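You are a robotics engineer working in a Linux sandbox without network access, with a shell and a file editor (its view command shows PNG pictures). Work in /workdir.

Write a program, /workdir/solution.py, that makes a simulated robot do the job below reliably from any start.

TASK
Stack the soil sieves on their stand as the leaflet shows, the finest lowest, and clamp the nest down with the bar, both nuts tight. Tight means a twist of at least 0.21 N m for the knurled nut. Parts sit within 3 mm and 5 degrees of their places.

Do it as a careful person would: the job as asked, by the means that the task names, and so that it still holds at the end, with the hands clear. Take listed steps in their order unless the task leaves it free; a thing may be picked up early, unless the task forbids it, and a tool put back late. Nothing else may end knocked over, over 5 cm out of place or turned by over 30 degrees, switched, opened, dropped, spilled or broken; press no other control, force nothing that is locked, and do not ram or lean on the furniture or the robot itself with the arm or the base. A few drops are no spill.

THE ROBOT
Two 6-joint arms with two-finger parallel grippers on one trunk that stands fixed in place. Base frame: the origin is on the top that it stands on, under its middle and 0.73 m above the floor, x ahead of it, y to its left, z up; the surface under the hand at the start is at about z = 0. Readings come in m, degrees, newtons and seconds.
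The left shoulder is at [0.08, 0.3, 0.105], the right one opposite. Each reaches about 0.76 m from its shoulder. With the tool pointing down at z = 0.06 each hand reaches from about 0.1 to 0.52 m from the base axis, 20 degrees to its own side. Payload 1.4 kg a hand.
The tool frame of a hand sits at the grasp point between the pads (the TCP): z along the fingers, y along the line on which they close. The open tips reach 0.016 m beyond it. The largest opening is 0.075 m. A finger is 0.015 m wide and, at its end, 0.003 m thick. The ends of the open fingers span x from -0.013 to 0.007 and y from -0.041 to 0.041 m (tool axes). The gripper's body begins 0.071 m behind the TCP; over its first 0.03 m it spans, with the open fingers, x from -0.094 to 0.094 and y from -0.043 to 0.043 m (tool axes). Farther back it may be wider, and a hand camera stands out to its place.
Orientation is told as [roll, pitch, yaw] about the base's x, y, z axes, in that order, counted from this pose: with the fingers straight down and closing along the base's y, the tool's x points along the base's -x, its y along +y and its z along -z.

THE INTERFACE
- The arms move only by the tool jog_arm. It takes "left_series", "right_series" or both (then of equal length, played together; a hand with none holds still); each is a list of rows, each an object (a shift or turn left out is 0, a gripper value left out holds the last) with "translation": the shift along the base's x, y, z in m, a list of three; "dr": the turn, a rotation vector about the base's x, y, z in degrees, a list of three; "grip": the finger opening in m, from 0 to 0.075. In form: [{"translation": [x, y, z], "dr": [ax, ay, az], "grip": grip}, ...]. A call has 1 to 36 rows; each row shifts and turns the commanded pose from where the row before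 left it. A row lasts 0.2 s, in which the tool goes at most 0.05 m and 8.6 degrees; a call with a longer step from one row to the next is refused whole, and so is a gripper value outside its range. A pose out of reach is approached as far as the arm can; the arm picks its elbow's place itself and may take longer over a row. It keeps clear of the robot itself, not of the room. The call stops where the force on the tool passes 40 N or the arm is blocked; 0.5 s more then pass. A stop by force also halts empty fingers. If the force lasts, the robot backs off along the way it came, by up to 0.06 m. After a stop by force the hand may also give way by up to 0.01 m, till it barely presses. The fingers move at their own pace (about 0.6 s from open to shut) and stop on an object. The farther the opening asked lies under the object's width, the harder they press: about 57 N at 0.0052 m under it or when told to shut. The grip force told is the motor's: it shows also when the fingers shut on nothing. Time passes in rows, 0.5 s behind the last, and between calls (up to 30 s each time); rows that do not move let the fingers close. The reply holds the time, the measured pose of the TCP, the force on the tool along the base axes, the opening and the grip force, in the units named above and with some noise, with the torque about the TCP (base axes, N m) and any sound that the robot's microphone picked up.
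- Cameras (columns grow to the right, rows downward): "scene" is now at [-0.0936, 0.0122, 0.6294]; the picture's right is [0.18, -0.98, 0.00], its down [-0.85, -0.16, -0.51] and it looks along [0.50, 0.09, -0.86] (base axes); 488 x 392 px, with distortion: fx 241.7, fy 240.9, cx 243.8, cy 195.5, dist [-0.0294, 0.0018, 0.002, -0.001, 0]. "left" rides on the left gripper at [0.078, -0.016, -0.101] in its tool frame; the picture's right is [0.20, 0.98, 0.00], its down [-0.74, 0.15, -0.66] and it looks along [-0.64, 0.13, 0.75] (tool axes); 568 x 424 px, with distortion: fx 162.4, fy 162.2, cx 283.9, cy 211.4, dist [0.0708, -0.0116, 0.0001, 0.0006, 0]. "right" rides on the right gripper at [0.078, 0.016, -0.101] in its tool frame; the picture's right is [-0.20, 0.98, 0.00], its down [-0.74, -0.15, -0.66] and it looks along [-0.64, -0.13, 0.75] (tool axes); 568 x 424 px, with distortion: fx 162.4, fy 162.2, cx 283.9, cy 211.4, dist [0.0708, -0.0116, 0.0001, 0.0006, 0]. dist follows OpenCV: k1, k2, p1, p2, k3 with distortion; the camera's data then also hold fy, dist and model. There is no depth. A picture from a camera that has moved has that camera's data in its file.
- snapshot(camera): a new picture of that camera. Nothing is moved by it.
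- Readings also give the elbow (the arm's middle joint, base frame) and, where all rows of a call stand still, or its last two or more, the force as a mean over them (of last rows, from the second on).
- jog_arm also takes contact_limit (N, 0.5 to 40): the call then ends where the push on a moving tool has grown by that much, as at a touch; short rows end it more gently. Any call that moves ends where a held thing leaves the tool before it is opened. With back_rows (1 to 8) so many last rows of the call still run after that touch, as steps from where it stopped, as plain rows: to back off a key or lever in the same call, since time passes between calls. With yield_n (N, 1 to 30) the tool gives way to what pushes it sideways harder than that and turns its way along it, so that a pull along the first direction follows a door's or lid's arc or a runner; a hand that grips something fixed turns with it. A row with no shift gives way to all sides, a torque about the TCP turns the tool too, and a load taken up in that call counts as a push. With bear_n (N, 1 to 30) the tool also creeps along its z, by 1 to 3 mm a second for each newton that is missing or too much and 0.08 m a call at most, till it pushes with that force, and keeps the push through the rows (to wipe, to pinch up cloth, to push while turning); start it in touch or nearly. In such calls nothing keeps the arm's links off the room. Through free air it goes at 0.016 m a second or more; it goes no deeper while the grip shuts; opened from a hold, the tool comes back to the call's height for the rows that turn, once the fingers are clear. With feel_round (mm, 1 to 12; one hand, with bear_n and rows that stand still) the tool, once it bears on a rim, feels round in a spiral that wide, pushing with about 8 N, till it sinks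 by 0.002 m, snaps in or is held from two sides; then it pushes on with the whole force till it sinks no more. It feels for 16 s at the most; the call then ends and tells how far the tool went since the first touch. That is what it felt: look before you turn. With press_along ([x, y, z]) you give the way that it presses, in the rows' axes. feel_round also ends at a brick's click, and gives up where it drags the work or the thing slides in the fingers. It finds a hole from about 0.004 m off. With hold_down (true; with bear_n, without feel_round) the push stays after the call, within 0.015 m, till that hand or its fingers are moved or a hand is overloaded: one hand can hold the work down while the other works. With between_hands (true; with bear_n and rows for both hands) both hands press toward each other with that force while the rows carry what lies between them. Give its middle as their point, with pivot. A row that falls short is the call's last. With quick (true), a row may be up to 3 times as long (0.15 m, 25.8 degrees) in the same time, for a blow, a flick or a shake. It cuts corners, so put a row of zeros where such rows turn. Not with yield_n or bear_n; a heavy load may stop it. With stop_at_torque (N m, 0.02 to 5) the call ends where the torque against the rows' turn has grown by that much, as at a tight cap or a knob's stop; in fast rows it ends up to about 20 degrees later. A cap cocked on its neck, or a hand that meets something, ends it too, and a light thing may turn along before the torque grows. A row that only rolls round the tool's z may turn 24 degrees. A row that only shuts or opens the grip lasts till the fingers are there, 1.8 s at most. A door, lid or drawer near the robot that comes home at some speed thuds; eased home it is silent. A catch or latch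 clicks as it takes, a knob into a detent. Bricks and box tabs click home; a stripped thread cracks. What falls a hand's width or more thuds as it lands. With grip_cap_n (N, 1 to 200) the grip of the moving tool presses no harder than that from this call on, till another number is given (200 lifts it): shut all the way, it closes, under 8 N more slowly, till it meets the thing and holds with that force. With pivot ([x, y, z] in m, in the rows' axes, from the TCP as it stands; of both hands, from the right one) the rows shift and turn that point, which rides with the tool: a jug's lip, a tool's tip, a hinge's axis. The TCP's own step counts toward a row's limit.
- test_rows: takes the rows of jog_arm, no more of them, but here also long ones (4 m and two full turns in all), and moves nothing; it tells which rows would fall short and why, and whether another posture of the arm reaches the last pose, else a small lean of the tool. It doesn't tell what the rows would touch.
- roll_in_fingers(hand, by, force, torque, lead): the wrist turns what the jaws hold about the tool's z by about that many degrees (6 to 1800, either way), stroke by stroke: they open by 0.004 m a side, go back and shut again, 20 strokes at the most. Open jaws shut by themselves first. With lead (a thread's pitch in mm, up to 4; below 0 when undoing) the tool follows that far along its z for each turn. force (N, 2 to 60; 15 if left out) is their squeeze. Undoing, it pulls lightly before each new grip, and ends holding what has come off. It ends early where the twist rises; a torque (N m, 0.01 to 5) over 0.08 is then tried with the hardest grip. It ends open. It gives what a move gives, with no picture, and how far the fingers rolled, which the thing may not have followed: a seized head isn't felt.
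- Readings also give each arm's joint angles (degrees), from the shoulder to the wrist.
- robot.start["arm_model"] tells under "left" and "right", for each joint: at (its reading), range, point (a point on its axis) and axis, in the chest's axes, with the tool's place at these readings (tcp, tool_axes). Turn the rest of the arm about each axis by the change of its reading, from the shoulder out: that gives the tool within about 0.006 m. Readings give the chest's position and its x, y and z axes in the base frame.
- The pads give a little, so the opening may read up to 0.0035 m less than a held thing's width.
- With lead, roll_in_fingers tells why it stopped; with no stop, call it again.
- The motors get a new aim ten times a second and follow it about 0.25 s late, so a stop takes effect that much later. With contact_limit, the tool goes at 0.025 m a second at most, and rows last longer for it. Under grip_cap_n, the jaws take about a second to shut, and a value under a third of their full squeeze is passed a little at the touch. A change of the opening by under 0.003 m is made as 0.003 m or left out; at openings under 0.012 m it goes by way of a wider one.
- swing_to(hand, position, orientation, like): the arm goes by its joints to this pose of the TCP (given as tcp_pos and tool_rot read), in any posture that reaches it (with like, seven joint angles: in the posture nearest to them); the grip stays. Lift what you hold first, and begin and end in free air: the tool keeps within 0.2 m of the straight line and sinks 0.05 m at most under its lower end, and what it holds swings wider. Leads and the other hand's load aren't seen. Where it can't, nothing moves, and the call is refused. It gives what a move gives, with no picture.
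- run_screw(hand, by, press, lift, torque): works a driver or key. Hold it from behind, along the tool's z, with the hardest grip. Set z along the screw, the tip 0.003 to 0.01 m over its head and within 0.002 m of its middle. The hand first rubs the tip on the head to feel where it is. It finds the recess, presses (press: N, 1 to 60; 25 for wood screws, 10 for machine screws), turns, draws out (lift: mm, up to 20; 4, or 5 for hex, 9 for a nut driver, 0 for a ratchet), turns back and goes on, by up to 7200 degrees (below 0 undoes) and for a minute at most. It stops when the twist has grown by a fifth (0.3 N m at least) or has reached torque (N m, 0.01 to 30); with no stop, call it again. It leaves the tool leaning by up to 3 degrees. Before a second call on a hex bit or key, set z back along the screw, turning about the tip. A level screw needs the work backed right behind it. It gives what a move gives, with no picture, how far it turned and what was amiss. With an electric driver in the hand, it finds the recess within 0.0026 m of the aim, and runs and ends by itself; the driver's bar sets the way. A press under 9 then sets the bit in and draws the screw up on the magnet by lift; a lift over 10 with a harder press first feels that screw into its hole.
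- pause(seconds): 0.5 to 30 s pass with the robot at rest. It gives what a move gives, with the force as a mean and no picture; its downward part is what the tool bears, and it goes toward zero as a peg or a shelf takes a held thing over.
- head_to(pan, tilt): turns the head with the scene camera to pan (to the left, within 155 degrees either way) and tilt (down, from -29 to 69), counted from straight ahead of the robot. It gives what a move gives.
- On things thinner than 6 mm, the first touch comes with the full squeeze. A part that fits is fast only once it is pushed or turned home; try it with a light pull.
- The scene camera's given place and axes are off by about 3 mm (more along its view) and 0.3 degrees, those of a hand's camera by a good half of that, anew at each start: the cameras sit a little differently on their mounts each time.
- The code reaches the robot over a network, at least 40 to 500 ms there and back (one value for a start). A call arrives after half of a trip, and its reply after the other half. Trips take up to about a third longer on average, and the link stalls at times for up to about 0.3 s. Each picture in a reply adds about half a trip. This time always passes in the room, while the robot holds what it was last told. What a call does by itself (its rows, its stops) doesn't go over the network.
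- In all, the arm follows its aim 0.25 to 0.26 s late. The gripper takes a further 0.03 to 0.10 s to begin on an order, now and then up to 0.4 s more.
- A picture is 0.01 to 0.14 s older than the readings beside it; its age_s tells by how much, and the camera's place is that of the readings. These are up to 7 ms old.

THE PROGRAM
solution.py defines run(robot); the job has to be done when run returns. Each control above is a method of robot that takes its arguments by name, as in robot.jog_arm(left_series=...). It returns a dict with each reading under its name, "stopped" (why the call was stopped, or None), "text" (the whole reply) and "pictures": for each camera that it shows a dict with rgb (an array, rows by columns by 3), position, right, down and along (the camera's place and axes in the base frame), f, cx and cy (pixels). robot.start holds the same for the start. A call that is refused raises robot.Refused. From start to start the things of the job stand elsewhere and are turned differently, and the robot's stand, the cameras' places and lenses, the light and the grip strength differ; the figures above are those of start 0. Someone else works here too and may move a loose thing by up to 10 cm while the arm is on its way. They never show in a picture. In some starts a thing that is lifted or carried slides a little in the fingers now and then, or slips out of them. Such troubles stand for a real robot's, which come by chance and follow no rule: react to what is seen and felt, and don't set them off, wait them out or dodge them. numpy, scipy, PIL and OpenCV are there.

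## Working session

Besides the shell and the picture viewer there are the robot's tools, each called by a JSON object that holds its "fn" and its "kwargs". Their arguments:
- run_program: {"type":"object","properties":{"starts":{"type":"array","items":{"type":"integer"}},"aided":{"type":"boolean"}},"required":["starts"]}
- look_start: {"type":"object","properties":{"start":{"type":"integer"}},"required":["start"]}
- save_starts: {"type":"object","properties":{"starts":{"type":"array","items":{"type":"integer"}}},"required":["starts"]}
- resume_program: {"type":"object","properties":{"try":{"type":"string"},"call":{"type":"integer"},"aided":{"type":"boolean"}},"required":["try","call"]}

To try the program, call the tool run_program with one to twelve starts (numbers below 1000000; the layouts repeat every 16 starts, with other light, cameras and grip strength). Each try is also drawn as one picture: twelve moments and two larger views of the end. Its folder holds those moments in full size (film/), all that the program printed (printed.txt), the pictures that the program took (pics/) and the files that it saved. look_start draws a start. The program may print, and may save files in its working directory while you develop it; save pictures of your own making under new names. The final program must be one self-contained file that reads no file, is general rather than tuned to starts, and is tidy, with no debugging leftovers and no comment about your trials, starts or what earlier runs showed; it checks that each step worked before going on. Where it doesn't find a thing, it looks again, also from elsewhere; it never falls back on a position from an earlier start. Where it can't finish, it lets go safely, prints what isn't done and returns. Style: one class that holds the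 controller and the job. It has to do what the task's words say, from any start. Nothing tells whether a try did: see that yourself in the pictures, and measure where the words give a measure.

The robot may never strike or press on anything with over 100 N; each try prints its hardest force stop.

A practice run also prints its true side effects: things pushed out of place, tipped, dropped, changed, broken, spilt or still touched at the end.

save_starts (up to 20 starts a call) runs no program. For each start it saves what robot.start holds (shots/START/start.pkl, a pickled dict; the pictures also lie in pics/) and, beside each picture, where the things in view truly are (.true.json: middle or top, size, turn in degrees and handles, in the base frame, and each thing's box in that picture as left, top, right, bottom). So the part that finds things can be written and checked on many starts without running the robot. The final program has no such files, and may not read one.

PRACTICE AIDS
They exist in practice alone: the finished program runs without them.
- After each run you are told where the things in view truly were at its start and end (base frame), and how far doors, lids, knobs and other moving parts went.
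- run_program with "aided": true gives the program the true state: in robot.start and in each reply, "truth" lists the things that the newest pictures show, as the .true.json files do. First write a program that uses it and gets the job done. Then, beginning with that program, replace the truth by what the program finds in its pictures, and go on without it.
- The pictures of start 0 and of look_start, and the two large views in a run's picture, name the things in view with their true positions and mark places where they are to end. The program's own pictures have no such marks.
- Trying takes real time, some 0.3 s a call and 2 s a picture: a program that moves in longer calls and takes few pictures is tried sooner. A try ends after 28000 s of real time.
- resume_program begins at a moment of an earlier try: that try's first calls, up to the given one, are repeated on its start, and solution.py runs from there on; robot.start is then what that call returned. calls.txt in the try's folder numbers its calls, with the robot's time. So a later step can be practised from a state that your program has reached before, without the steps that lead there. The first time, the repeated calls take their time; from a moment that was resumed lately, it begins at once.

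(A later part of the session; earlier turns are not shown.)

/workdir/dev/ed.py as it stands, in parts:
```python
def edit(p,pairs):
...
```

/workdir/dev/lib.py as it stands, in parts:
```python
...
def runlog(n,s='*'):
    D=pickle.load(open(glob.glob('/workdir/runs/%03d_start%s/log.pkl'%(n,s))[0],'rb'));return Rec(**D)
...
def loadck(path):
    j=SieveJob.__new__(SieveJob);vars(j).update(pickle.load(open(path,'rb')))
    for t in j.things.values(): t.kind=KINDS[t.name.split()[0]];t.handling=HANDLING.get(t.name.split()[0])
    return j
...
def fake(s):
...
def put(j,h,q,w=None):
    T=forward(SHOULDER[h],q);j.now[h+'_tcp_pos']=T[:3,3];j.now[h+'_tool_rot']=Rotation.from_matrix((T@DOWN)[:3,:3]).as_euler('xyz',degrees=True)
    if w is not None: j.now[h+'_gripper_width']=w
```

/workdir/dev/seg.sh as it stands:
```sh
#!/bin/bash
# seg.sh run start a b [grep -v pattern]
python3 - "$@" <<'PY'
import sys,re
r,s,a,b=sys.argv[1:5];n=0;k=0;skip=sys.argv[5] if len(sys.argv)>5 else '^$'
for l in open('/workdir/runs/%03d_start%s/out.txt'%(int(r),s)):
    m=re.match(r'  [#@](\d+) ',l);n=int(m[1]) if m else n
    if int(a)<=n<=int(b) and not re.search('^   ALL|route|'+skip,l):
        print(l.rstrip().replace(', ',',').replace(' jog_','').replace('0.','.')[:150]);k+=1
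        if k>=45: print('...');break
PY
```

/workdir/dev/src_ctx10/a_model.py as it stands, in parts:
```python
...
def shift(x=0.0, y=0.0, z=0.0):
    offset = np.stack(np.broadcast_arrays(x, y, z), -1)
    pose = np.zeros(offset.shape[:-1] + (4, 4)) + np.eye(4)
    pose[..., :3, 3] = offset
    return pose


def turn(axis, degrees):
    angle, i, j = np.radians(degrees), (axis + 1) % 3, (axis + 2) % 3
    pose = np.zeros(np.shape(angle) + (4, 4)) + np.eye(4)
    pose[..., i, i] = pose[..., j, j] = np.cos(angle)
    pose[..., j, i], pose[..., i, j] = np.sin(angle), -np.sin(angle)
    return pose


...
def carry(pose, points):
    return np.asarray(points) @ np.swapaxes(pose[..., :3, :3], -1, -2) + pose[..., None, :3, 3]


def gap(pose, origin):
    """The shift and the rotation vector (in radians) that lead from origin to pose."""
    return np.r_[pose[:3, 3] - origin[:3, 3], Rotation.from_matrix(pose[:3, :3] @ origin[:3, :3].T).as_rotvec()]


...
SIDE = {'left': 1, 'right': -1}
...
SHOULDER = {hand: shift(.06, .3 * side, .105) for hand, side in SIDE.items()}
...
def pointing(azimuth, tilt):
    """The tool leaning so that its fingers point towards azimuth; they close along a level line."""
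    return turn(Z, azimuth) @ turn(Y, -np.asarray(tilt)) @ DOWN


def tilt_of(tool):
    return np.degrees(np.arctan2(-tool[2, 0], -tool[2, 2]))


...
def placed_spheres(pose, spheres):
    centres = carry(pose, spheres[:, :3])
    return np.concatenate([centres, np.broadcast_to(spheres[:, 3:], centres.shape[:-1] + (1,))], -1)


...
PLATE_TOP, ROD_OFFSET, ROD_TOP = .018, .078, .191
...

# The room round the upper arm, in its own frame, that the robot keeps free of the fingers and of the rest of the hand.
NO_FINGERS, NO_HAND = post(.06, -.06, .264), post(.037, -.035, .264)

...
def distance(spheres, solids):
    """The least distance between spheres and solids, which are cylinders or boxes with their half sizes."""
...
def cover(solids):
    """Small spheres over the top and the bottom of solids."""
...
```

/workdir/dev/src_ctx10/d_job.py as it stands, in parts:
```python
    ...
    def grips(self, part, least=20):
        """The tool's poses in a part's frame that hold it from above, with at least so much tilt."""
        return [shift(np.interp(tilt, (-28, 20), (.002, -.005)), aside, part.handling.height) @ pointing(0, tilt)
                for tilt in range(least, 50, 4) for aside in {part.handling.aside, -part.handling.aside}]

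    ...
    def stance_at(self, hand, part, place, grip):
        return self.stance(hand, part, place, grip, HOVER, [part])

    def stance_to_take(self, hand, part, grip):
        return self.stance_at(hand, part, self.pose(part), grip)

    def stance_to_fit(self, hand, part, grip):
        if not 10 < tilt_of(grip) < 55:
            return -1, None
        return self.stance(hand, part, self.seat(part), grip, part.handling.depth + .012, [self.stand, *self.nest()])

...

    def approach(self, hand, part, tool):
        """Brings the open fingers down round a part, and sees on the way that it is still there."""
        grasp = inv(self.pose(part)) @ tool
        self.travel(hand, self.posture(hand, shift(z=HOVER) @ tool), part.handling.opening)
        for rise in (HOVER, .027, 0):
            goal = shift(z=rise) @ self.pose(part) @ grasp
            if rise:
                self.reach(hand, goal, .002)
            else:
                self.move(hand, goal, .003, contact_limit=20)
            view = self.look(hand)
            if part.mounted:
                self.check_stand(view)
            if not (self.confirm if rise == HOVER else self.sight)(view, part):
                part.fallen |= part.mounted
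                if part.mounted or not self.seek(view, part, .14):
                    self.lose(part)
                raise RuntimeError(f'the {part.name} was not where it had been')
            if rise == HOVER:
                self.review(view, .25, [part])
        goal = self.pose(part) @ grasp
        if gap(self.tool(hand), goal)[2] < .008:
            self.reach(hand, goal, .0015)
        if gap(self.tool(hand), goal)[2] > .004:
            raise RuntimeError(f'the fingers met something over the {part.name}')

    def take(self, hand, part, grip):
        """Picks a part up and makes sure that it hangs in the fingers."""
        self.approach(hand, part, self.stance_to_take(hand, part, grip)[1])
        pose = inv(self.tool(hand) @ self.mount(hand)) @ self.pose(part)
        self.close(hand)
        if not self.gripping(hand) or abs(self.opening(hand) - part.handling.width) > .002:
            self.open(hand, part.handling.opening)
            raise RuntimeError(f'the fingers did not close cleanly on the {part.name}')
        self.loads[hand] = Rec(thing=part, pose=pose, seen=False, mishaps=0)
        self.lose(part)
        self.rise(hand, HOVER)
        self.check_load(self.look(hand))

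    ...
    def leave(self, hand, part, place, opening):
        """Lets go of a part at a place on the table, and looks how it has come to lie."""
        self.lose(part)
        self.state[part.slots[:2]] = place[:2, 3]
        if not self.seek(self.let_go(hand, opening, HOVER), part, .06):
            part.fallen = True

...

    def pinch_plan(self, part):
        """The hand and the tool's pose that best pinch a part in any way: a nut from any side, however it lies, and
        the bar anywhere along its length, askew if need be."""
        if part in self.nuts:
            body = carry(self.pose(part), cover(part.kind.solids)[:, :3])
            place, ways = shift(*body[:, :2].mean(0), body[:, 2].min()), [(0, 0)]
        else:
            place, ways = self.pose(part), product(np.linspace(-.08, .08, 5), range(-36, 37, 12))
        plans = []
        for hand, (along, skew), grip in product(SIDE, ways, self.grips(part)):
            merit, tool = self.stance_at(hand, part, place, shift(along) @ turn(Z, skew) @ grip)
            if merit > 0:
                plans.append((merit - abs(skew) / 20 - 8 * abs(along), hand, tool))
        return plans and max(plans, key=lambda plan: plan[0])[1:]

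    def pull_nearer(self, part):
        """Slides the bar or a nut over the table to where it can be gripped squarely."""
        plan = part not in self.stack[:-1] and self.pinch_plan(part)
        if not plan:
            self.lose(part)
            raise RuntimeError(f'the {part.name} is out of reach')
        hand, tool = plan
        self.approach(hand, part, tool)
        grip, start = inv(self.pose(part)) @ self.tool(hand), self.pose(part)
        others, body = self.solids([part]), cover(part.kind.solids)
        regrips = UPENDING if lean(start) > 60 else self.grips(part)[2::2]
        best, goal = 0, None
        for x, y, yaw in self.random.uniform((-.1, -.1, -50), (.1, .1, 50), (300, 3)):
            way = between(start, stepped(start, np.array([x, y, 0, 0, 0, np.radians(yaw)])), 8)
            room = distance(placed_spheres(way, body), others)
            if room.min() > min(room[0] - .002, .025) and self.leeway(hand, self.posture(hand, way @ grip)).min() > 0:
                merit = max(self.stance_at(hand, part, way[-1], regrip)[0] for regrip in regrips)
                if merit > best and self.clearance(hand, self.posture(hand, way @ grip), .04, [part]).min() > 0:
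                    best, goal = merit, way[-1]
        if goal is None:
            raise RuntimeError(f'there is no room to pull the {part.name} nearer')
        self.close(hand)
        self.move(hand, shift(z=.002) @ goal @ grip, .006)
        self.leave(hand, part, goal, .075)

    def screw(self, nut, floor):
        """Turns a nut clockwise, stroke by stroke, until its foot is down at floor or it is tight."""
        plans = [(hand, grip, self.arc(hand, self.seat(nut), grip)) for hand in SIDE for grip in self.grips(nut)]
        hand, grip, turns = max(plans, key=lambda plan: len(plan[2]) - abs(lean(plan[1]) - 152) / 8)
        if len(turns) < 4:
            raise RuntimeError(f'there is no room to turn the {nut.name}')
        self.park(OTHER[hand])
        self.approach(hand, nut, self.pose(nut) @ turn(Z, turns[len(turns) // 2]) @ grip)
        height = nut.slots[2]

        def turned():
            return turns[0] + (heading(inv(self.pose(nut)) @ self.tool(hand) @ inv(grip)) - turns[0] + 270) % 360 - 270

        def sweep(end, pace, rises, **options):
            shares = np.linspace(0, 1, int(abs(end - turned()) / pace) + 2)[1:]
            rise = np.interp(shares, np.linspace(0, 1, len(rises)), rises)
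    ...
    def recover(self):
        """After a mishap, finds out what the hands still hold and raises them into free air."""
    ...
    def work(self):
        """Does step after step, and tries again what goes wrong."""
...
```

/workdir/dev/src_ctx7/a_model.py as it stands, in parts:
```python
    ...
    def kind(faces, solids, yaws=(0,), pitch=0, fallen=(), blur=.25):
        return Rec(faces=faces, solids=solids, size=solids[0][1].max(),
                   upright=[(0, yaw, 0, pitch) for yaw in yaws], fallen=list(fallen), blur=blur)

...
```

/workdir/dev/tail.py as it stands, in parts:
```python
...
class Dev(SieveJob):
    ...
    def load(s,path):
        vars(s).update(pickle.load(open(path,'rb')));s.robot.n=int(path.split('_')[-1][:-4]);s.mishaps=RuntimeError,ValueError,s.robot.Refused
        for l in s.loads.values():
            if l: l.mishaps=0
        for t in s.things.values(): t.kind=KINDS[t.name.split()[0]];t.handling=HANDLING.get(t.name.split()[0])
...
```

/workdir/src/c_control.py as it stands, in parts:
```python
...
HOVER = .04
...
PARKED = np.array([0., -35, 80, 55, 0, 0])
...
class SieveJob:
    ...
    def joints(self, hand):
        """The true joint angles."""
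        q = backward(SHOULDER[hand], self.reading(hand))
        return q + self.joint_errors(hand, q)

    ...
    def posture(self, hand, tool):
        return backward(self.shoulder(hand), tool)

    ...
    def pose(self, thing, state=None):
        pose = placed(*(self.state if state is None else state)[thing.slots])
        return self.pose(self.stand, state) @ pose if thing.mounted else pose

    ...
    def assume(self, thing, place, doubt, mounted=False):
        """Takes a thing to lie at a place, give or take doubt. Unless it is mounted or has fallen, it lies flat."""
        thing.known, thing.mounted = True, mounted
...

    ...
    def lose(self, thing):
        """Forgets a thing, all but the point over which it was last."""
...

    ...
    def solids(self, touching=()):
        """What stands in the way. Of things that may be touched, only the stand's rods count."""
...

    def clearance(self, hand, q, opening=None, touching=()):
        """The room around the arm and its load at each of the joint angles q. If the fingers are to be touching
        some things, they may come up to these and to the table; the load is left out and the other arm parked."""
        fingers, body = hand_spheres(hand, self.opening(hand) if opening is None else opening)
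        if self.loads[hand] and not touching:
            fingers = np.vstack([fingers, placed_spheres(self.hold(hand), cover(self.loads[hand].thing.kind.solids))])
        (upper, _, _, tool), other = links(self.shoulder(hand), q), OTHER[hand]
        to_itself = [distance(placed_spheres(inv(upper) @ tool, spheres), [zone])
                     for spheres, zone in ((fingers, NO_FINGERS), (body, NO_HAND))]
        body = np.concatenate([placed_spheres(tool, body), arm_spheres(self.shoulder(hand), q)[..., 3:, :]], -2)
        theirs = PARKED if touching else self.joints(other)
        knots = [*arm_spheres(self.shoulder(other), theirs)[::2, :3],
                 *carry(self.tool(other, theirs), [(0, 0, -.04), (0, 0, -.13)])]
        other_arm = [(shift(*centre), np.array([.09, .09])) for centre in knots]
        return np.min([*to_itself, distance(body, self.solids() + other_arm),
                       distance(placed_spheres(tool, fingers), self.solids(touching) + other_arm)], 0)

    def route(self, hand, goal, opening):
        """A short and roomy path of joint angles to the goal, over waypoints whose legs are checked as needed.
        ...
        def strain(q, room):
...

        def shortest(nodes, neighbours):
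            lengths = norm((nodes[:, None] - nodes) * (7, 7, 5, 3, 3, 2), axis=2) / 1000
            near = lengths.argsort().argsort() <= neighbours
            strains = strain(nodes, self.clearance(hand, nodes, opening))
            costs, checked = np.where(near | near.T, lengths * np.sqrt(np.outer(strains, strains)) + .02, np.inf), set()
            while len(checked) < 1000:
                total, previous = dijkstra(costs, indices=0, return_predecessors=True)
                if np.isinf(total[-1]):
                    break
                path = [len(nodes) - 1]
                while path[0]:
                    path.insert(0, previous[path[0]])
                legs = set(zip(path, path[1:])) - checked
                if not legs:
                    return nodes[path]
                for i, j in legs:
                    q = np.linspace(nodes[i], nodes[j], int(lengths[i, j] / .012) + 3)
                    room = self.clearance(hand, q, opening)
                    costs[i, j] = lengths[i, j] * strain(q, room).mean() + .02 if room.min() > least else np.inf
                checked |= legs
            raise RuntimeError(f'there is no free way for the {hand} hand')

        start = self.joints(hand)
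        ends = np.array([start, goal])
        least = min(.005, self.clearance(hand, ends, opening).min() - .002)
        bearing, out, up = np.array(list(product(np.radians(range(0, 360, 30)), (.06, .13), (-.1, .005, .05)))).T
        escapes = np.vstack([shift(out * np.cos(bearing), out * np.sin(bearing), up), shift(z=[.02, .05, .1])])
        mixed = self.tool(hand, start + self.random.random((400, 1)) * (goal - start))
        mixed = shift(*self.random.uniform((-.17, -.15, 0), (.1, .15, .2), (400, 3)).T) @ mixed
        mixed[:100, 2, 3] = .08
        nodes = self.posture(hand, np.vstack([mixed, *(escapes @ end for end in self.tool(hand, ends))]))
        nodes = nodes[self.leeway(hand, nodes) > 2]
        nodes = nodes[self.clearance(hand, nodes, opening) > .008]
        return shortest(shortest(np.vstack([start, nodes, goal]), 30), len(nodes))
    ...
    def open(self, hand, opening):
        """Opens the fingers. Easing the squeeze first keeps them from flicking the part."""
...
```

View /workdir/dev/sheet.png

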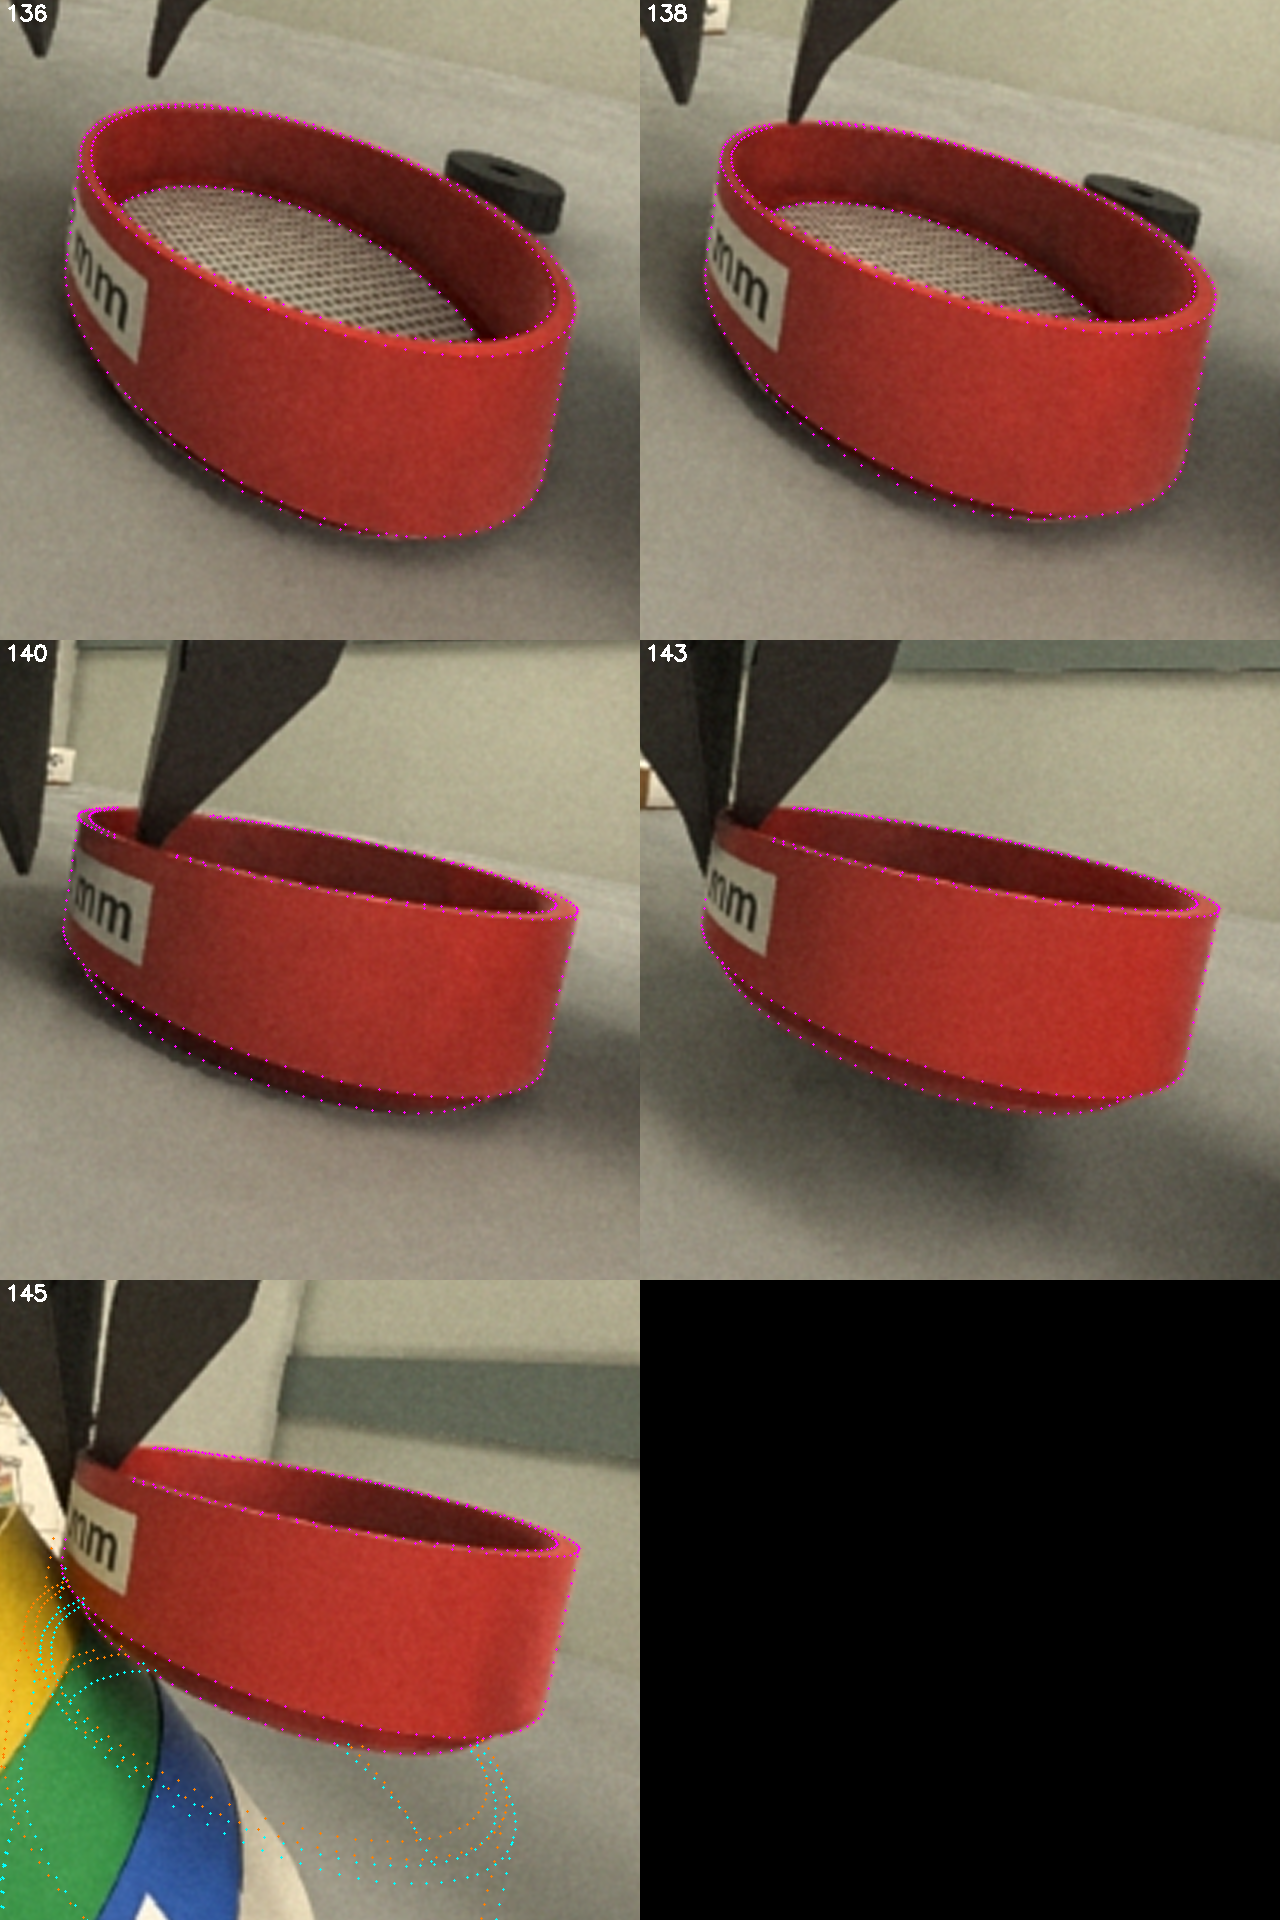

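```bash
cd /workdir && grep -h "route" runs/04*/out.txt runs/039*/out.txt runs/033*/out.txt runs/032*/out.txt| awk '{print $NF}' | sort -n | uniq -c | head -20; dev/seg.sh 40 112 170 186 | cut -c1-150; grep -n -B1 -A1 "#181 " runs/040_start112/out.txt | cut -c1-150
```

```text
      1 -0.024
      1 -0.023
      1 -0.021
      2 -0.017
      1 -0.015
      1 -0.010
      2 -0.002
      4 -0.001
      3 -0.000
      6 0.002
      6 0.003
      5 0.004
     13 0.005
     17 0.006
     44 0.007
     51 0.008
     62 0.009
     67 0.010
     92 0.011
    329 0.012
  #170 r 25 t305.3 [.152,.1975,.077] F [-.4,-2.0,.7] T [-.03,-.01,.05] w .0445 .0
  #171 r 2 t306.3 [.1512,.198,.0761] F [-1.2,-4.7,.2] T [-.02,.01,.04] w .0445 .1
  @172 r sight lid True sc .78 ev 193 su 2.8 d [ 1.8  .3  .2 -.4  .2 -.3] [.1552,.1958,.0,.0]
  #173 r 3 t307.8 [.1523,.1986,.0634] F [-.1,.2,1.5] T [-.01,.02,.03] w .0445 .1
  @174 r sight lid True sc .75 ev 207 su 2.4 d [-.5  .2 -.3 -.5  .1 -.3] [.1552,.1958,.0,.0]
  #175 r 11 t311.0 [.1517,.1995,.0366] F [1.0,-.6,1.6] T [-.05,.03,.04] w .0445 .0   {'contact_limit': 20}
  @176 r sight lid True sc .67 ev 219 su 2.2 d [ .4 -.   .3 -.6  .1 -.2] [.1552,.1958,.0,.0]
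  #177 r 2 t312.4 [.1508,.1997,.0356] F [-1.5,-3.7,1.1] T [.03,.02,.05] w .0445 .0
  #178 r 1 t313.4 [.1513,.1997,.0355] F [-.1,1.2,3.5] T [-.16,-.09,-.05] w .021 57.5   {'grip_cap_n': 200}
  #179 r 7 t315.4 [.1504,.1996,.0707] F [-.1,.9,-2.1] T [.04,.02,-.02] w .021 57.0
  @180 r watch lid True sc .70 ev 194 su 1.7 d [-.3  1.1  .7 -.1 -.   . ] [18.5 -.1 22.5] lean .3
  #181 r 21 t321.7 [.3313,.0921,.2119] F [-13.3,5.1,8.8] T [-.16,.0,.42] w .021 57.4
  @182 r watch lid True sc .69 ev 180 su .3 d [ .  -.2  .5 -.3  .1  . ] [18.5 -.1 22.5] lean 8.6
  @182 r sight stand False sc .14 ev 434 su 3.6 d [-.4 -.4 -1.2  .4 -.5 -.5] [.3768,.0671,.0,109.8767]
  @182 r sight stand False sc .24 ev 481 su 5.1 d [-12.5  1.7   .   -.4   1.1  -2.2] [.3768,.0671,.0,109.8767]
Could not fit the lid yet: the stand is not as it was.
== MARK failed 182 real 600 []
  #183 r 6 t325.6 [.35,.081,.2471] F [-1.5,-2.9,-3.0] T [.0,-.04,.06] w .021 57.4   {'contact_limit': 15}
  @184 r watch lid True sc .69 ev 178 su .4 d [ .  -.1  .5 -.3  .  -. ] [18.5 -.1 22.5] lean 4.3
  @185 s sight stand True sc .75 ev 243 su 6.9 d [ .2 -1.1 -.3 -1.  -.2  .3] [.378,.0669,.0,109.8169]
  #186 r 4 t328.3 [.3801,.0634,.2052] F [3.5,3.2,.5] T [-.03,.06,-.02] w .021 56.7
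344-  route right 4 2.4s room -0.010
345:  #181 jog_ r 21 t321.7 [0.3313, 0.0921, 0.2119] F [-13.3, 5.1, 8.8] T [-0.16, 0.0, 0.42] w 0.021 57.4   
346-  @182 r watch lid True sc 0.69 ev 180 su 0.3 d [ 0.  -0.2  0.5 -0.3  0.1  0. ] [18.5 -0.1 22.5] lean 8.6
```

```bash
cd /workdir && export OMP_NUM_THREADS=1 && grep -H "route.*room -" runs/04*/out.txt runs/039*/out.txt runs/033*/out.txt runs/032*/out.txt | cut -c6-80; cat > /tmp/t1.py <<'E'
exec(open('/workdir/dev/lib.py').read())
for s in range(16):
    j=fake(s);out=[]
    for p in j.stack[:-1]:
        r={h:max((min(j.stance_to_take(h,p,g)[0],j.stance_to_fit(h,p,g)[0]),round(tilt_of(g))) for g in j.grips(p)) for h in SIDE}
        xy=j.pose(p)[:2,3];best=max(r,key=r.get)
        if SIDE[best]*xy[1]<-.03: out.append('%s %s %s L%.2f/%d R%.2f/%d'%(p.name,xy.round(2),best,*r['left'],*r['right']))
        j.assume(p,(p.rod*ROD_OFFSET,0,p.handling.seat,0,0,0),.001,True);p.seated=True
    print(s,j.pose(j.stand)[:2,3].round(2),out)
E
time python3 /tmp/t1.py
```

```text
040_start112/out.txt:  route right 4 2.4s room -0.010
040_start112/out.txt:  route left 6 0.9s room -0.000
040_start115/out.txt:  route left 4 0.7s room -0.001
040_start126/out.txt:  route left 5 2.7s room -0.024
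039_start101/out.txt:  route right 3 0.3s room -0.000
039_start110/out.txt:  route right 4 2.2s room -0.017
033_start83/out.txt:  route left 5 0.7s room -0.001
033_start85/out.txt:  route left 6 1.7s room -0.017
033_start87/out.txt:  route left 5 1.3s room -0.021
033_start87/out.txt:  route right 3 0.5s room -0.002
033_start87/out.txt:  route right 3 0.2s room -0.002
032_start67/out.txt:  route left 5 1.2s room -0.001
032_start69/out.txt:  route left 7 3.3s room -0.015
032_start71/out.txt:  route left 5 1.5s room -0.023
032_start71/out.txt:  route right 3 0.7s room -0.000
032_start71/out.txt:  route right 3 0.2s room -0.001
0 [0.38 0.07] ['red [ 0.18 -0.13] left L3.99/28 R3.92/36', 'lid [0.16 0.19] right L3.16/24 R3.84/44']
1 [ 0.38 -0.08] []
2 [ 0.28 -0.01] ['red [ 0.19 -0.22] left L3.97/32 R3.94/28', 'lid [0.22 0.15] right L3.97/28 R4.00/28']
3 [ 0.25 -0.03] ['red [ 0.16 -0.2 ] left L3.99/28 R3.93/28', 'lid [0.18 0.13] right L3.96/28 R4.00/28']
4 [ 0.36 -0.12] ['blue [0.22 0.24] right L3.90/32 R3.94/36', 'yellow [0.43 0.09] right L3.94/36 R3.96/32', 'lid [0.26 0.08] right L3.89/44 R4.00/28']
5 [0.3  0.04] ['red [ 0.18 -0.13] left L4.00/28 R3.95/28']
6 [ 0.39 -0.02] ['lid [0.25 0.21] right L3.91/36 R3.96/36']
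7 [0.25 0.18] ['green [ 0.17 -0.16] left L3.95/32 R3.91/32']
8 [0.26 0.  ] ['red [ 0.22 -0.17] left L3.98/28 R3.95/28', 'lid [0.22 0.2 ] right L3.94/28 R3.98/32']
9 [ 0.38 -0.02] ['red [ 0.22 -0.23] left L3.96/36 R3.95/28']
10 [0.36 0.01] []
11 [ 0.35 -0.03] ['yellow [0.3  0.15] right L3.99/28 R4.00/28', 'lid [0.16 0.04] right L3.97/32 R4.00/28']
12 [0.34 0.07] ['red [ 0.18 -0.11] left L4.00/28 R3.94/32']
13 [0.32 0.05] []
14 [ 0.33 -0.12] ['blue [0.19 0.26] right L3.92/28 R3.94/40', 'yellow [0.29 0.05] right L3.96/36 R4.00/28']
15 [ 0.39 -0.11] ['blue [0.13 0.15] right L3.92/32 R3.95/28', 'yellow [0.34 0.09] right L3.94/40 R4.00/28']
real	1m25.634s
user	1m24.732s
sys	0m0.125s
```

```bash
cd /workdir && export OMP_NUM_THREADS=1 && cat > /tmp/e.py <<'E'
exec(open('/workdir/dev/ed.py').read())
edit('src/c_control.py',[
('''    def clearance(self, hand, q, opening=None, touching=()):
        """The room around the arm and its load at each of the joint angles q. If the fingers are to be touching
        some things, they may come up to these and to the table; the load is left out and the other arm parked."""
''','''    def margins(self, hand, q, opening=None, touching=()):
        """How far the arm and its load are from each obstacle, at each of the joint angles q. If the fingers are to be
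        touching some things, they may come up to these and to the table; the load is left out, the other arm parked."""
'''),
('''        to_itself = [distance(placed_spheres(inv(upper) @ tool, spheres), [zone])
                     for spheres, zone in ((fingers, NO_FINGERS), (body, NO_HAND))]
''','''        pairs = [(placed_spheres(inv(upper) @ tool, spheres), zone)
                 for spheres, zone in ((fingers, NO_FINGERS), (body, NO_HAND))]
'''),
('''        return np.min([*to_itself, distance(body, self.solids() + other_arm),
                       distance(placed_spheres(tool, fingers), self.solids(touching) + other_arm)], 0)
''','''        pairs += product([body], self.solids() + other_arm)
        pairs += product([placed_spheres(tool, fingers)], self.solids(touching) + other_arm)
        return np.array([distance(spheres, [solid]) for spheres, solid in pairs])

    def clearance(self, hand, q, opening=None, touching=()):
        return self.margins(hand, q, opening, touching).min(0)
'''),
('''                    room = self.clearance(hand, q, opening)
                    costs[i, j] = lengths[i, j] * strain(q, room).mean() + .02 if room.min() > least else np.inf
''','''                    margins = self.margins(hand, q, opening)
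                    free = (margins.min(1) > least).all()
                    costs[i, j] = lengths[i, j] * strain(q, margins.min(0)).mean() + .02 if free else np.inf
'''),
('''        least = min(.005, self.clearance(hand, ends, opening).min() - .002)
''','''        least = np.minimum(.005, self.margins(hand, ends, opening).min(1) - .002)
'''),
])
edit('src/a_model.py',[
('''
# The room round the upper arm''','''
# Ways to hook the shut fingertips into the bar's middle hole. Rolled like this, the hand reaches farthest.
HOOKS = [shift(z=.008) @ pointing(azimuth, tilt) @ turn(Z, roll) @ shift(z=-.016)
         for azimuth, tilt, roll in product(range(0, 180, 12), (40, 46, 52), (-90, 90))]

# The room round the upper arm''')])
edit('src/d_job.py',[
('''    def approach(self, hand, part, tool):
        """Brings the open fingers down round a part, and sees on the way that it is still there."""
''','''    def approach(self, hand, part, tool, opening):
        """Brings the fingers down round a part, and sees on the way that it is still there."""
'''),
("shift(z=HOVER) @ tool), part.handling.opening)","shift(z=HOVER) @ tool), opening)"),
("self.stance_to_take(hand, part, grip)[1])","self.stance_to_take(hand, part, grip)[1], part.handling.opening)"),
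("turns[len(turns) // 2]) @ grip)","turns[len(turns) // 2]) @ grip, nut.handling.opening)"),
(('    def pinch_plan(','        grip, start = inv'),'''    def hold_to_pull(self, part):
        """The hand, the tool's pose and the opening that best get any hold of a part: a nut is pinched from any side,
        however it lies; the bar is pinched anywhere along its length, askew if need be, or else hooked."""
        if part in self.nuts:
            body = carry(self.pose(part), cover(part.kind.solids)[:, :3])
            place, ways = shift(*body[:, :2].mean(0), body[:, 2].min()), [(0, 0)]
        else:
            place, ways = self.pose(part), product(np.linspace(-.08, .08, 5), range(-36, 37, 12))
        holds = [(shift(along) @ turn(Z, skew) @ grip, part.handling.opening, abs(skew) / 20 + 8 * abs(along))
                 for (along, skew), grip in product(ways, self.grips(part))]
        holds += [(hook, 0, 5) for hook in HOOKS if part.name == 'bar']
        plans = []
        for hand, (grip, opening, drawback) in product(SIDE, holds):
            merit, tool = self.stance_at(hand, part, place, grip)
            if merit > 0:
                plans.append((merit - drawback, hand, tool, opening))
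        return plans and max(plans, key=lambda plan: plan[0])[1:]

    def pull_nearer(self, part):
        """Slides the bar or a nut over the table to where it can be gripped squarely."""
        plan = part not in self.stack[:-1] and self.hold_to_pull(part)
        if not plan:
            self.lose(part)
            raise RuntimeError(f'the {part.name} is out of reach')
        hand, tool, opening = plan
        self.approach(hand, part, tool, opening)
'''),
])
E
python3 /tmp/e.py; cat dev/ed.py; sed -n '/def pull_nearer/,/def screw/p' src/d_job.py; cat dev/s4.py; dev/seg.sh 40 119 200 209
```

```text
def edit(p,pairs):
    p='/workdir/'+p;s=open(p).read()
    for a,b in pairs:
        if isinstance(a,tuple):
            i=s.index(a[0]);k=s.index(a[1],i) if a[1] else len(s);s=s[:i]+b+s[k:]
        else:
            assert s.count(a)==1,(s.count(a),a);s=s.replace(a,b)
    open(p,'w').write(s)
    def pull_nearer(self, part):
        """Slides the bar or a nut over the table to where it can be gripped squarely."""
        plan = part not in self.stack[:-1] and self.hold_to_pull(part)
        if not plan:
            self.lose(part)
            raise RuntimeError(f'the {part.name} is out of reach')
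        hand, tool, opening = plan
        self.approach(hand, part, tool, opening)
        grip, start = inv(self.pose(part)) @ self.tool(hand), self.pose(part)
        others, body = self.solids([part]), cover(part.kind.solids)
        regrips = UPENDING if lean(start) > 60 else self.grips(part)[2::2]
        best, goal = 0, None
        for x, y, yaw in self.random.uniform((-.1, -.1, -50), (.1, .1, 50), (300, 3)):
            way = between(start, stepped(start, np.array([x, y, 0, 0, 0, np.radians(yaw)])), 8)
            room = distance(placed_spheres(way, body), others)
            if room.min() > min(room[0] - .002, .025) and self.leeway(hand, self.posture(hand, way @ grip)).min() > 0:
                merit = max(self.stance_at(hand, part, way[-1], regrip)[0] for regrip in regrips)
                if merit > best and self.clearance(hand, self.posture(hand, way @ grip), .04, [part]).min() > 0:
                    best, goal = merit, way[-1]
        if goal is None:
            raise RuntimeError(f'there is no room to pull the {part.name} nearer')
        self.close(hand)
        self.move(hand, shift(z=.002) @ goal @ grip, .006)
        self.leave(hand, part, goal, .075)

    def screw(self, nut, floor):
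def script(j,p):
    j.load('/workdir/runs/033_start77/ck_372.pkl');j.now=p.start;j.work()
  #200 l 5 t361.1 [.2461,.1748,.2172] F [-1.1,1.0,-2.2] T [.0,-.03,-.01] w .0443 .0
  @201 l sight stand True sc .66 ev 331 su .2 d [-.3 -.1 -.2  .  -.1  . ] [.25,.1819,.0,16.6963]
  @201 l sight lid True sc .88 ev 168 su .1 d [-.6  .3  .4 -.1 -.  -. ] [-.0003,-.0002,.1532,.0,-.0984,-.0792]
   SEAT lid [-.3 -.2  .2] .1
== MARK next fit the bar 201 real 638 []
  #202 l 11 t365.0 [.292,.302,.4618] F [.6,1.9,1.4] T [-.01,.07,-.03] w .0443 .0
  @203 s sight stand True sc .79 ev 385 su .2 d [-.3 -.   .4 -.   .1  . ] [.25,.1819,.0,16.692]
  @203 s sight nut 1 True sc .98 ev 20 su .0 d [ .1 -.   .   .  -.   . ] [.3717,-.1352,.0,.0]
CHOOSE bar 0 -1.00 None None .0s
  #204 l 19 t37.8 [.5807,.6001,.0644] F [-7.4,-5.3,-1.9] T [.0,-.02,.07] w .0644 .0
  @205 l sight bar False sc .09 ev 191 su 1.3 d [-.6  1.9  .8 -.2 -.7  .2] [.5896,.5977,.0,13.3065]
  @205 l sight bar True sc .80 ev 135 su .4 d [ .1 -.5  .1  .1 -1.3  .3] [.6341,.668,.0,13.699]
  seek @205 bar True ['.79','.36','.35','.80']
Could not fit the bar yet: the bar was not where it had been.
== MARK failed 205 real 657 []
  @206 s sight stand True sc .79 ev 385 su .1 d [-.2 -.   .3 -.   .1  . ] [.25,.182,.0,16.6925]
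  @206 s sight nut 1 True sc .97 ev 20 su .0 d [-.  -.1  .  -.   .  -. ] [.3717,-.1352,.0,.0]
  #207 l 20 t384.6 [.2901,.3044,.4627] F [.2,1.4,3.0] T [.05,.02,-.05] w .0644 .0
  @208 s sight stand True sc .78 ev 385 su .2 d [-.2 -.   .4 -.   .1  . ] [.25,.182,.0,16.6882]
  @208 s sight nut 1 True sc .98 ev 20 su .0 d [ .1 -.1 -.   .  -.   . ] [.3717,-.1352,.0,.0]
CHOOSE bar 0 -1.00 None None .0s
Could not fit the bar yet: the bar is out of reach.
== MARK failed 208 real 666 []
  @209 s sight stand True sc .79 ev 385 su .1 d [-.2  .   .3  .   .1  . ] [.25,.182,.0,16.6854]
  @209 s sight nut 1 True sc .98 ev 20 su .0 d [ .  -.1  .  -.  -.   . ] [.3717,-.1352,.0,.0]
```

```bash
cd /workdir && export OMP_NUM_THREADS=1 && cat > /tmp/e.py <<'E'
exec(open('/workdir/dev/ed.py').read())
edit('src/d_job.py',[
('''        best, goal = 0, None
        for x, y, yaw in self.random.uniform((-.1, -.1, -50), (.1, .1, 50), (300, 3)):
''','''        best, goal, pinched = -9, None, opening > 0
        for x, y, yaw in self.random.uniform(-1, 1, (300, 3)) * (.1, .1, 50 * pinched):
'''),
('''for regrip in regrips)
                if merit > best and''','''for regrip in regrips)
                merit -= norm(gap(way[-1], SHOULDER[hand])[:2])
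                if merit > best and'''),
("self.leave(hand, part, goal, .075)","self.leave(hand, part, goal, .075 * pinched)"),
])
E
python3 /tmp/e.py; cat > /tmp/t1.py <<'E'
exec(open('/workdir/dev/lib.py').read())
j=loadck('runs/040_start119/ck_205.pkl');put(j,'left',PARKED)
b=j.things['bar'];t=time.time()
for d in (0,.01,.02,.03,.04):
    j.state[b.slots[:2]]=np.array([.634,.668])+d*np.array([.84,.54])
    r=j.hold_to_pull(b);print(d,r and (r[0],r[2],j.posture(r[0],r[1]).round(0)),time.time()-t)
for ck,h in(('runs/040_start126/ck_145.pkl','left'),):
    j=loadck(ck);L=j.loads[h];j.assume
    D=runlog(40,126);goal=j.joints(h);j.now=D.log[142][2]
    for k in range(4):
        t=time.time();p=j.route(h,goal,.003);M=np.array([j.margins(h,np.linspace(a,b,30)).min(1) for a,b in zip(p,p[1:])]).min(0);print(len(p),np.sort(M)[:6],time.time()-t)
E
python3 /tmp/t1.py
cat > dev/s4.py <<'E'
def script(j,p):
    j.load('/workdir/runs/040_start119/ck_205.pkl');j.now=p.start;j.until='put on nut 1';j.recover();j.work()
E
dev/mk.sh dev/s4.py
```

```text
0 ('left', 0, array([ 31.,  53.,  74.,   2.,  -6., -95.])) 0.4516265392303467
0.01 ('left', 0, array([ 31.,  56.,  69.,   4.,  -6., -95.])) 0.9030261039733887
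0.02 ('left', 0, array([ 31.,  58.,  64.,   7.,  -6., -95.])) 1.3012256622314453
0.03 ('left', 0, array([ 31.,  61.,  59.,   9.,  -6., -95.])) 1.7135100364685059
0.04 ('left', 0, array([ 31.,  64.,  53.,  12.,  -6., -95.])) 2.0873122215270996
6 [-0.0239  0.0076  0.0103  0.0113  0.0122  0.0211] 1.0651049613952637
6 [-0.0239  0.0082  0.0089  0.013   0.0148  0.0211] 0.9580719470977783
6 [-0.0239  0.0082  0.0119  0.0122  0.0148  0.0211] 1.1206893920898438
6 [-0.0239  0.0066  0.0081  0.0148  0.0155  0.0211] 1.5359137058258057
1759 solution.py
```

{"fn": "resume_program", "kwargs": {"try": "040_start119", "call": 205}}

```text
start 119: the program ran to its end; ended at 494 s after 65 calls; force stops 0; side effects: none; picture: runs/041_start119/film.png
truly, at the start (base frame, m): sieve stand middle [0.247, 0.179, 0.096], turned 17.0 degrees; sieve pan middle [0.406, -0.02, 0.015], turned -12.0 degrees; blue sieve middle [0.381, 0.58, 0.018], turned -28.0 degrees; green sieve middle [0.171, -0.161, 0.018], turned -98.0 degrees; yellow sieve middle [0.422, 0.411, 0.018], turned -82.0 degrees; red sieve middle [0.157, -0.01, 0.018], turned 40.0 degrees; sieve lid middle [0.281, 0.38, 0.017], turned -108.0 degrees; clamp bar middle [0.586, 0.594, 0.008], turned 130.0 degrees; knurled nut middle [0.368, -0.137, 0.01], turned -99.0 degrees; knurled nut middle [0.607, -0.157, 0.01], turned -112.0 degrees; soil bag packet middle [0.64, -0.3, 0.025], turned -86.0 degrees; sieve leaflet middle [0.604, 0.096, 0.133], turned -93.0 degrees
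truly, at the end (base frame, m): sieve stand middle [0.247, 0.179, 0.096], turned 17.0 degrees; sieve pan middle [0.247, 0.179, 0.033], turned 39.0 degrees; blue sieve middle [0.247, 0.179, 0.059], turned -60.0 degrees; green sieve middle [0.246, 0.18, 0.087], turned -25.0 degrees; yellow sieve middle [0.246, 0.18, 0.115], turned -126.0 degrees; red sieve middle [0.247, 0.18, 0.143], turned 86.0 degrees; sieve lid middle [0.247, 0.179, 0.169], turned -175.0 degrees; clamp bar middle [0.247, 0.179, 0.172], turned -164.0 degrees; knurled nut middle [0.368, -0.137, 0.01], turned -99.0 degrees; knurled nut middle [0.607, -0.157, 0.01], turned -112.0 degrees; sieve leaflet middle [0.604, 0.096, 0.133], turned -93.0 degrees
real 125 s, 270 calls
```

```bash
cd /workdir && dev/seg.sh 41 119 208 250 'sight (stand|nut)' | cut -c1-140
```

```text
CHOOSE bar 0 -1.00 None None .0s
  #209 l 22 t383.4 [.6139,.6616,.0686] F [1.3,.9,.7] T [-.03,.03,.02] w .0 45.7
  @210 l sight bar True sc .85 ev 143 su 2.0 d [ .   .7  2.1 -.2 -.3  .2] [.635,.6677,.0,13.41]
  #211 l 3 t385.2 [.6155,.6619,.0559] F [.0,.3,1.8] T [-.04,.03,.03] w .0 46.2
  @212 l sight bar True sc .84 ev 135 su .8 d [ .2 -.7 -.2  .1  .   .1] [.635,.6679,.0,13.4107]
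  #213 l 11 t388.6 [.6176,.6619,.0307] F [.1,-.9,2.9] T [-.08,.05,.02] w .0 46.1   {'contact_limit': 20}
  @214 l sight bar True sc .80 ev 116 su .2 d [-.4 -.   .4  .   .   . ] [.6351,.6678,.0,13.4174]
  #215 l 2 t39.1 [.6178,.6623,.0307] F [-5.6,-4.4,.2] T [-.02,-.08,-.04] w .0 46.5
  #216 l 2 t391.2 [.6179,.6627,.0311] F [2.5,1.3,2.3] T [-.12,.07,.03] w .0 45.9
  #217 l 2 t392.2 [.6174,.663,.0309] F [1.3,.1,2.2] T [-.06,.05,.07] w .0 46.4
  #218 l 1 t394.5 [.6174,.663,.0309] F [2.0,.7,2.9] T [-.08,.04,.0] w .0 45.8   {'grip_cap_n': 200}
  #219 l 24 t40.0 [.5212,.5706,.0321] F [4.0,2.5,.1] T [-.03,.02,-.06] w .0 45.9
   STROKE [] []
  #220 l 4 t401.5 [.5211,.5706,.0321] F [3.1,3.4,.6] T [-.04,.01,-.02] w .0 46.3   {'grip_cap_n': 4}
  #221 l 1 t402.4 [.5211,.5706,.0321] F [2.8,3.1,.4] T [.0,-.02,-.05] w .0 45.6
  #222 l 7 t404.5 [.5175,.5685,.0634] F [-.5,.7,-3.3] T [.07,-.02,.01] w .0 46.0
  @223 l sight bar True sc .84 ev 132 su .6 d [ .7  .5 -.3  2.3  1.7 -.9] [.5423,.5783,.0,128.9315]
  seek @223 bar True ['.84','.84']
  #224 l 18 t411.2 [.2899,.3028,.4588] F [.0,2.8,-3.8] T [.03,-.05,-.06] w .0 46.0
CHOOSE bar 0 -1.00 None None .0s
  #226 l 19 t417.6 [.5322,.5802,.0593] F [-5.1,-5.2,-2.0] T [.01,-.01,.06] w .0637 .1
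  #227 l 2 t418.8 [.5333,.5813,.062] F [-5.5,-5.6,-1.6] T [.01,.01,-.01] w .0637 .1
  @228 l sight bar True sc .81 ev 178 su 2.0 d [ 1.1 -.8 -1.9 -.   .1 -. ] [.5417,.5789,.0,128.9724]
  #229 l 3 t42.5 [.5295,.5813,.0437] F [6.6,4.1,.6] T [-.05,.02,.03] w .0637 .1
  #230 l 2 t421.6 [.5308,.5825,.0467] F [2.9,1.1,.4] T [.03,.05,.02] w .0637 .1
  @231 l sight bar True sc .76 ev 184 su 2.4 d [ .7  .9 -1.  -.1  .1  .1] [.5414,.5791,.0,129.0108]
  #232 l 10 t424.7 [.5303,.5841,.0234] F [-2.6,-3.5,-.4] T [.01,.06,.03] w .0637 .1   {'contact_limit': 20}
  @233 l sight bar True sc .78 ev 178 su .3 d [ .2 -.4 -.2 -.   .1 -. ] [.5414,.5792,.0,129.0371]
  #234 l 2 t426.3 [.5297,.5842,.0213] F [1.2,1.5,.2] T [-.04,.06,.04] w .0637 .0
  #235 l 1 t43.9 [.5304,.5835,.0198] F [1.8,.0,.0] T [-.07,-.06,.02] w .0378 58.8   {'grip_cap_n': 200}
  #236 l 22 t436.0 [.4339,.5009,.0234] F [4.0,2.7,-.7] T [-.01,-.08,-.06] w .0378 58.8
   STROKE [] []
  #237 l 4 t437.5 [.4335,.501,.0229] F [2.7,2.1,-.5] T [-.05,.02,-.06] w .0382 7.3   {'grip_cap_n': 4}
  #238 l 1 t438.6 [.4334,.5015,.0228] F [3.5,1.8,-.8] T [.01,.02,-.05] w .0749 .1
  #239 l 7 t44.7 [.433,.5028,.0632] F [-.1,.3,-2.0] T [.02,-.04,.0] w .0749 .1
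  @240 l sight bar True sc .93 ev 140 su .1 d [-.   .3 -.   .   .5 -.1] [.449,.5055,.0,18.4607]
  seek @240 bar True ['.93','.93']
  #241 l 16 t446.9 [.2896,.3018,.4652] F [1.1,.3,-2.9] T [.03,-.06,.0] w .0749 .1
CHOOSE bar 0 3.49 left ('tilt 44',array([-.005 , .    , .0185])) .1s
  #243 l 16 t451.9 [.4399,.5077,.0665] F [.1,-.8,2.8] T [.0,.02,.03] w .0652 .0
  #244 l 2 t453.0 [.4395,.5064,.0645] F [1.6,.5,1.7] T [.0,.09,.07] w .0652 .0
  @245 l sight bar True sc .95 ev 134 su .6 d [ .3 -.3 -.7  .2  .   .1] [.4489,.5055,.0,18.4508]
  #246 l 3 t454.7 [.4375,.5041,.052] F [-.2,-.8,1.4] T [-.08,.01,.01] w .0652 .0
  @247 l sight bar True sc .86 ev 160 su 1.3 d [-.7 -.4  .3  .2 -.1 -.1] [.4492,.5054,.0,18.4147]
  #248 l 11 t458.1 [.4383,.5038,.0237] F [-.2,-.5,2.3] T [.0,.0,.0] w .0652 .1   {'contact_limit': 20}
...
```

```bash
cd /workdir && head -c 600 shots/0/pics/000_scene.true.json; echo; grep -E "SEAT|MISS at [123]:" runs/040_start113/out.txt | head -40 | cut -c1-80; ls runs/040_start113 | head -20; cat runs/040_start113/*.json 2>/dev/null | head -c 600
```

```text
{"time_s": 0.0, "things": [{"name": "sieve stand", "centre": [0.378, 0.066, 0.096], "size": [0.2, 0.135, 0.191], "yaw": 110.0, "tilt": 0, "foot_top_z": [0.0, 0.191], "box": [220, 120, 290, 190]}, {"name": "sieve pan", "centre": [0.417, -0.164, 0.015], "size": [0.1, 0.1, 0.03], "yaw": -86.0, "tilt": 0, "foot_top_z": [0.0, 0.03], "box": [310, 153, 344, 184]}, {"name": "blue sieve", "centre": [0.183, 0.515, 0.018], "size": [0.1, 0.1, 0.035], "yaw": -82.0, "tilt": 0, "foot_top_z": [0.0, 0.035], "box": [72, 178, 112, 213]}, {"name": "green sieve", "centre": [0.264, -0.362, 0.018], "size": [0.1, 0.1
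   MISS at 2: [ 0.1  0.1  2.6  0.  -0.1  0.1]
   SEAT pan [-0.1  0.7  0.5] 0.3
   MISS at 3: [ 0.2 -0.5  3.5 -0.1 -0.  -0.1]
   MISS at 2: [-0.1 -1.4  0.9  0.   0.  -0.1]
   MISS at 2: [ 0.6 -0.8  0.9  0.   0.  -0. ]
   SEAT blue [ 0.1  0.1 -0.2] 0.2
   MISS at 3: [-0.1 -0.7  3.5  0.2  0.2 -0.1]
   MISS at 2: [ 0.1  0.1  0.6  0.1 -0.1  0. ]
   SEAT green [-1.1  0.7  0.2] 0.2
   MISS at 3: [-0.4  0.2  3.4 -0.2  0.  -0. ]
   MISS at 2: [-1.  -0.2  1.6 -0.2  0.1  0. ]
   MISS at 2: [-0.2 -1.4  3.8 -0.4 -0.1 -0.1]
   MISS at 2: [ 0.3 -1.3  4.1 -0.4 -0.1 -0.1]
   MISS at 3: [ 0.3 -0.7  3.2 -0.  -0.1  0.1]
   SEAT yellow [ 0.3  0.6 -0.2] 0.2
   MISS at 3: [ 1.  -0.3  2.3 -0.  -0.1 -0. ]
   MISS at 2: [-0.1  0.1  0.9 -0.1 -0.   0.1]
   SEAT red [0.4 1.4 0.3] 0.2
   MISS at 3: [ 0.5 -0.3  3.1 -0.  -0.1 -0.3]
   MISS at 2: [-0.6  0.2  1.9  0.   0.  -0.3]
   SEAT lid [ 0.2  0.6 -0. ] 0.1
   MISS at 2: [ 0.1 -0.4  9.6 -0.6 -0.6  0.2]
   MISS at 2: [ 1.  -1.6  6.8  2.4 -0.5 -0.3]
   MISS at 2: [ 0.6 -1.   0.5 -0.1  0.  -0.4]
   SEAT bar [-0.9 -0.1 -0.1] 0.2
   SEAT nut 1 [-0.   0.3  0. ] 0.1
   SEAT nut 2 [-0.4 -0.1  0.1] 0.2
calls.txt
ck_0.pkl
ck_108.pkl
ck_139.pkl
ck_166.pkl
ck_191.pkl
ck_224.pkl
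ck_252.pkl
ck_26.pkl
ck_355.pkl
ck_381.pkl
ck_526.pkl
ck_53.pkl
ck_552.pkl
ck_573.pkl
ck_82.pkl
film
film.png
log.pkl
out.txt
```

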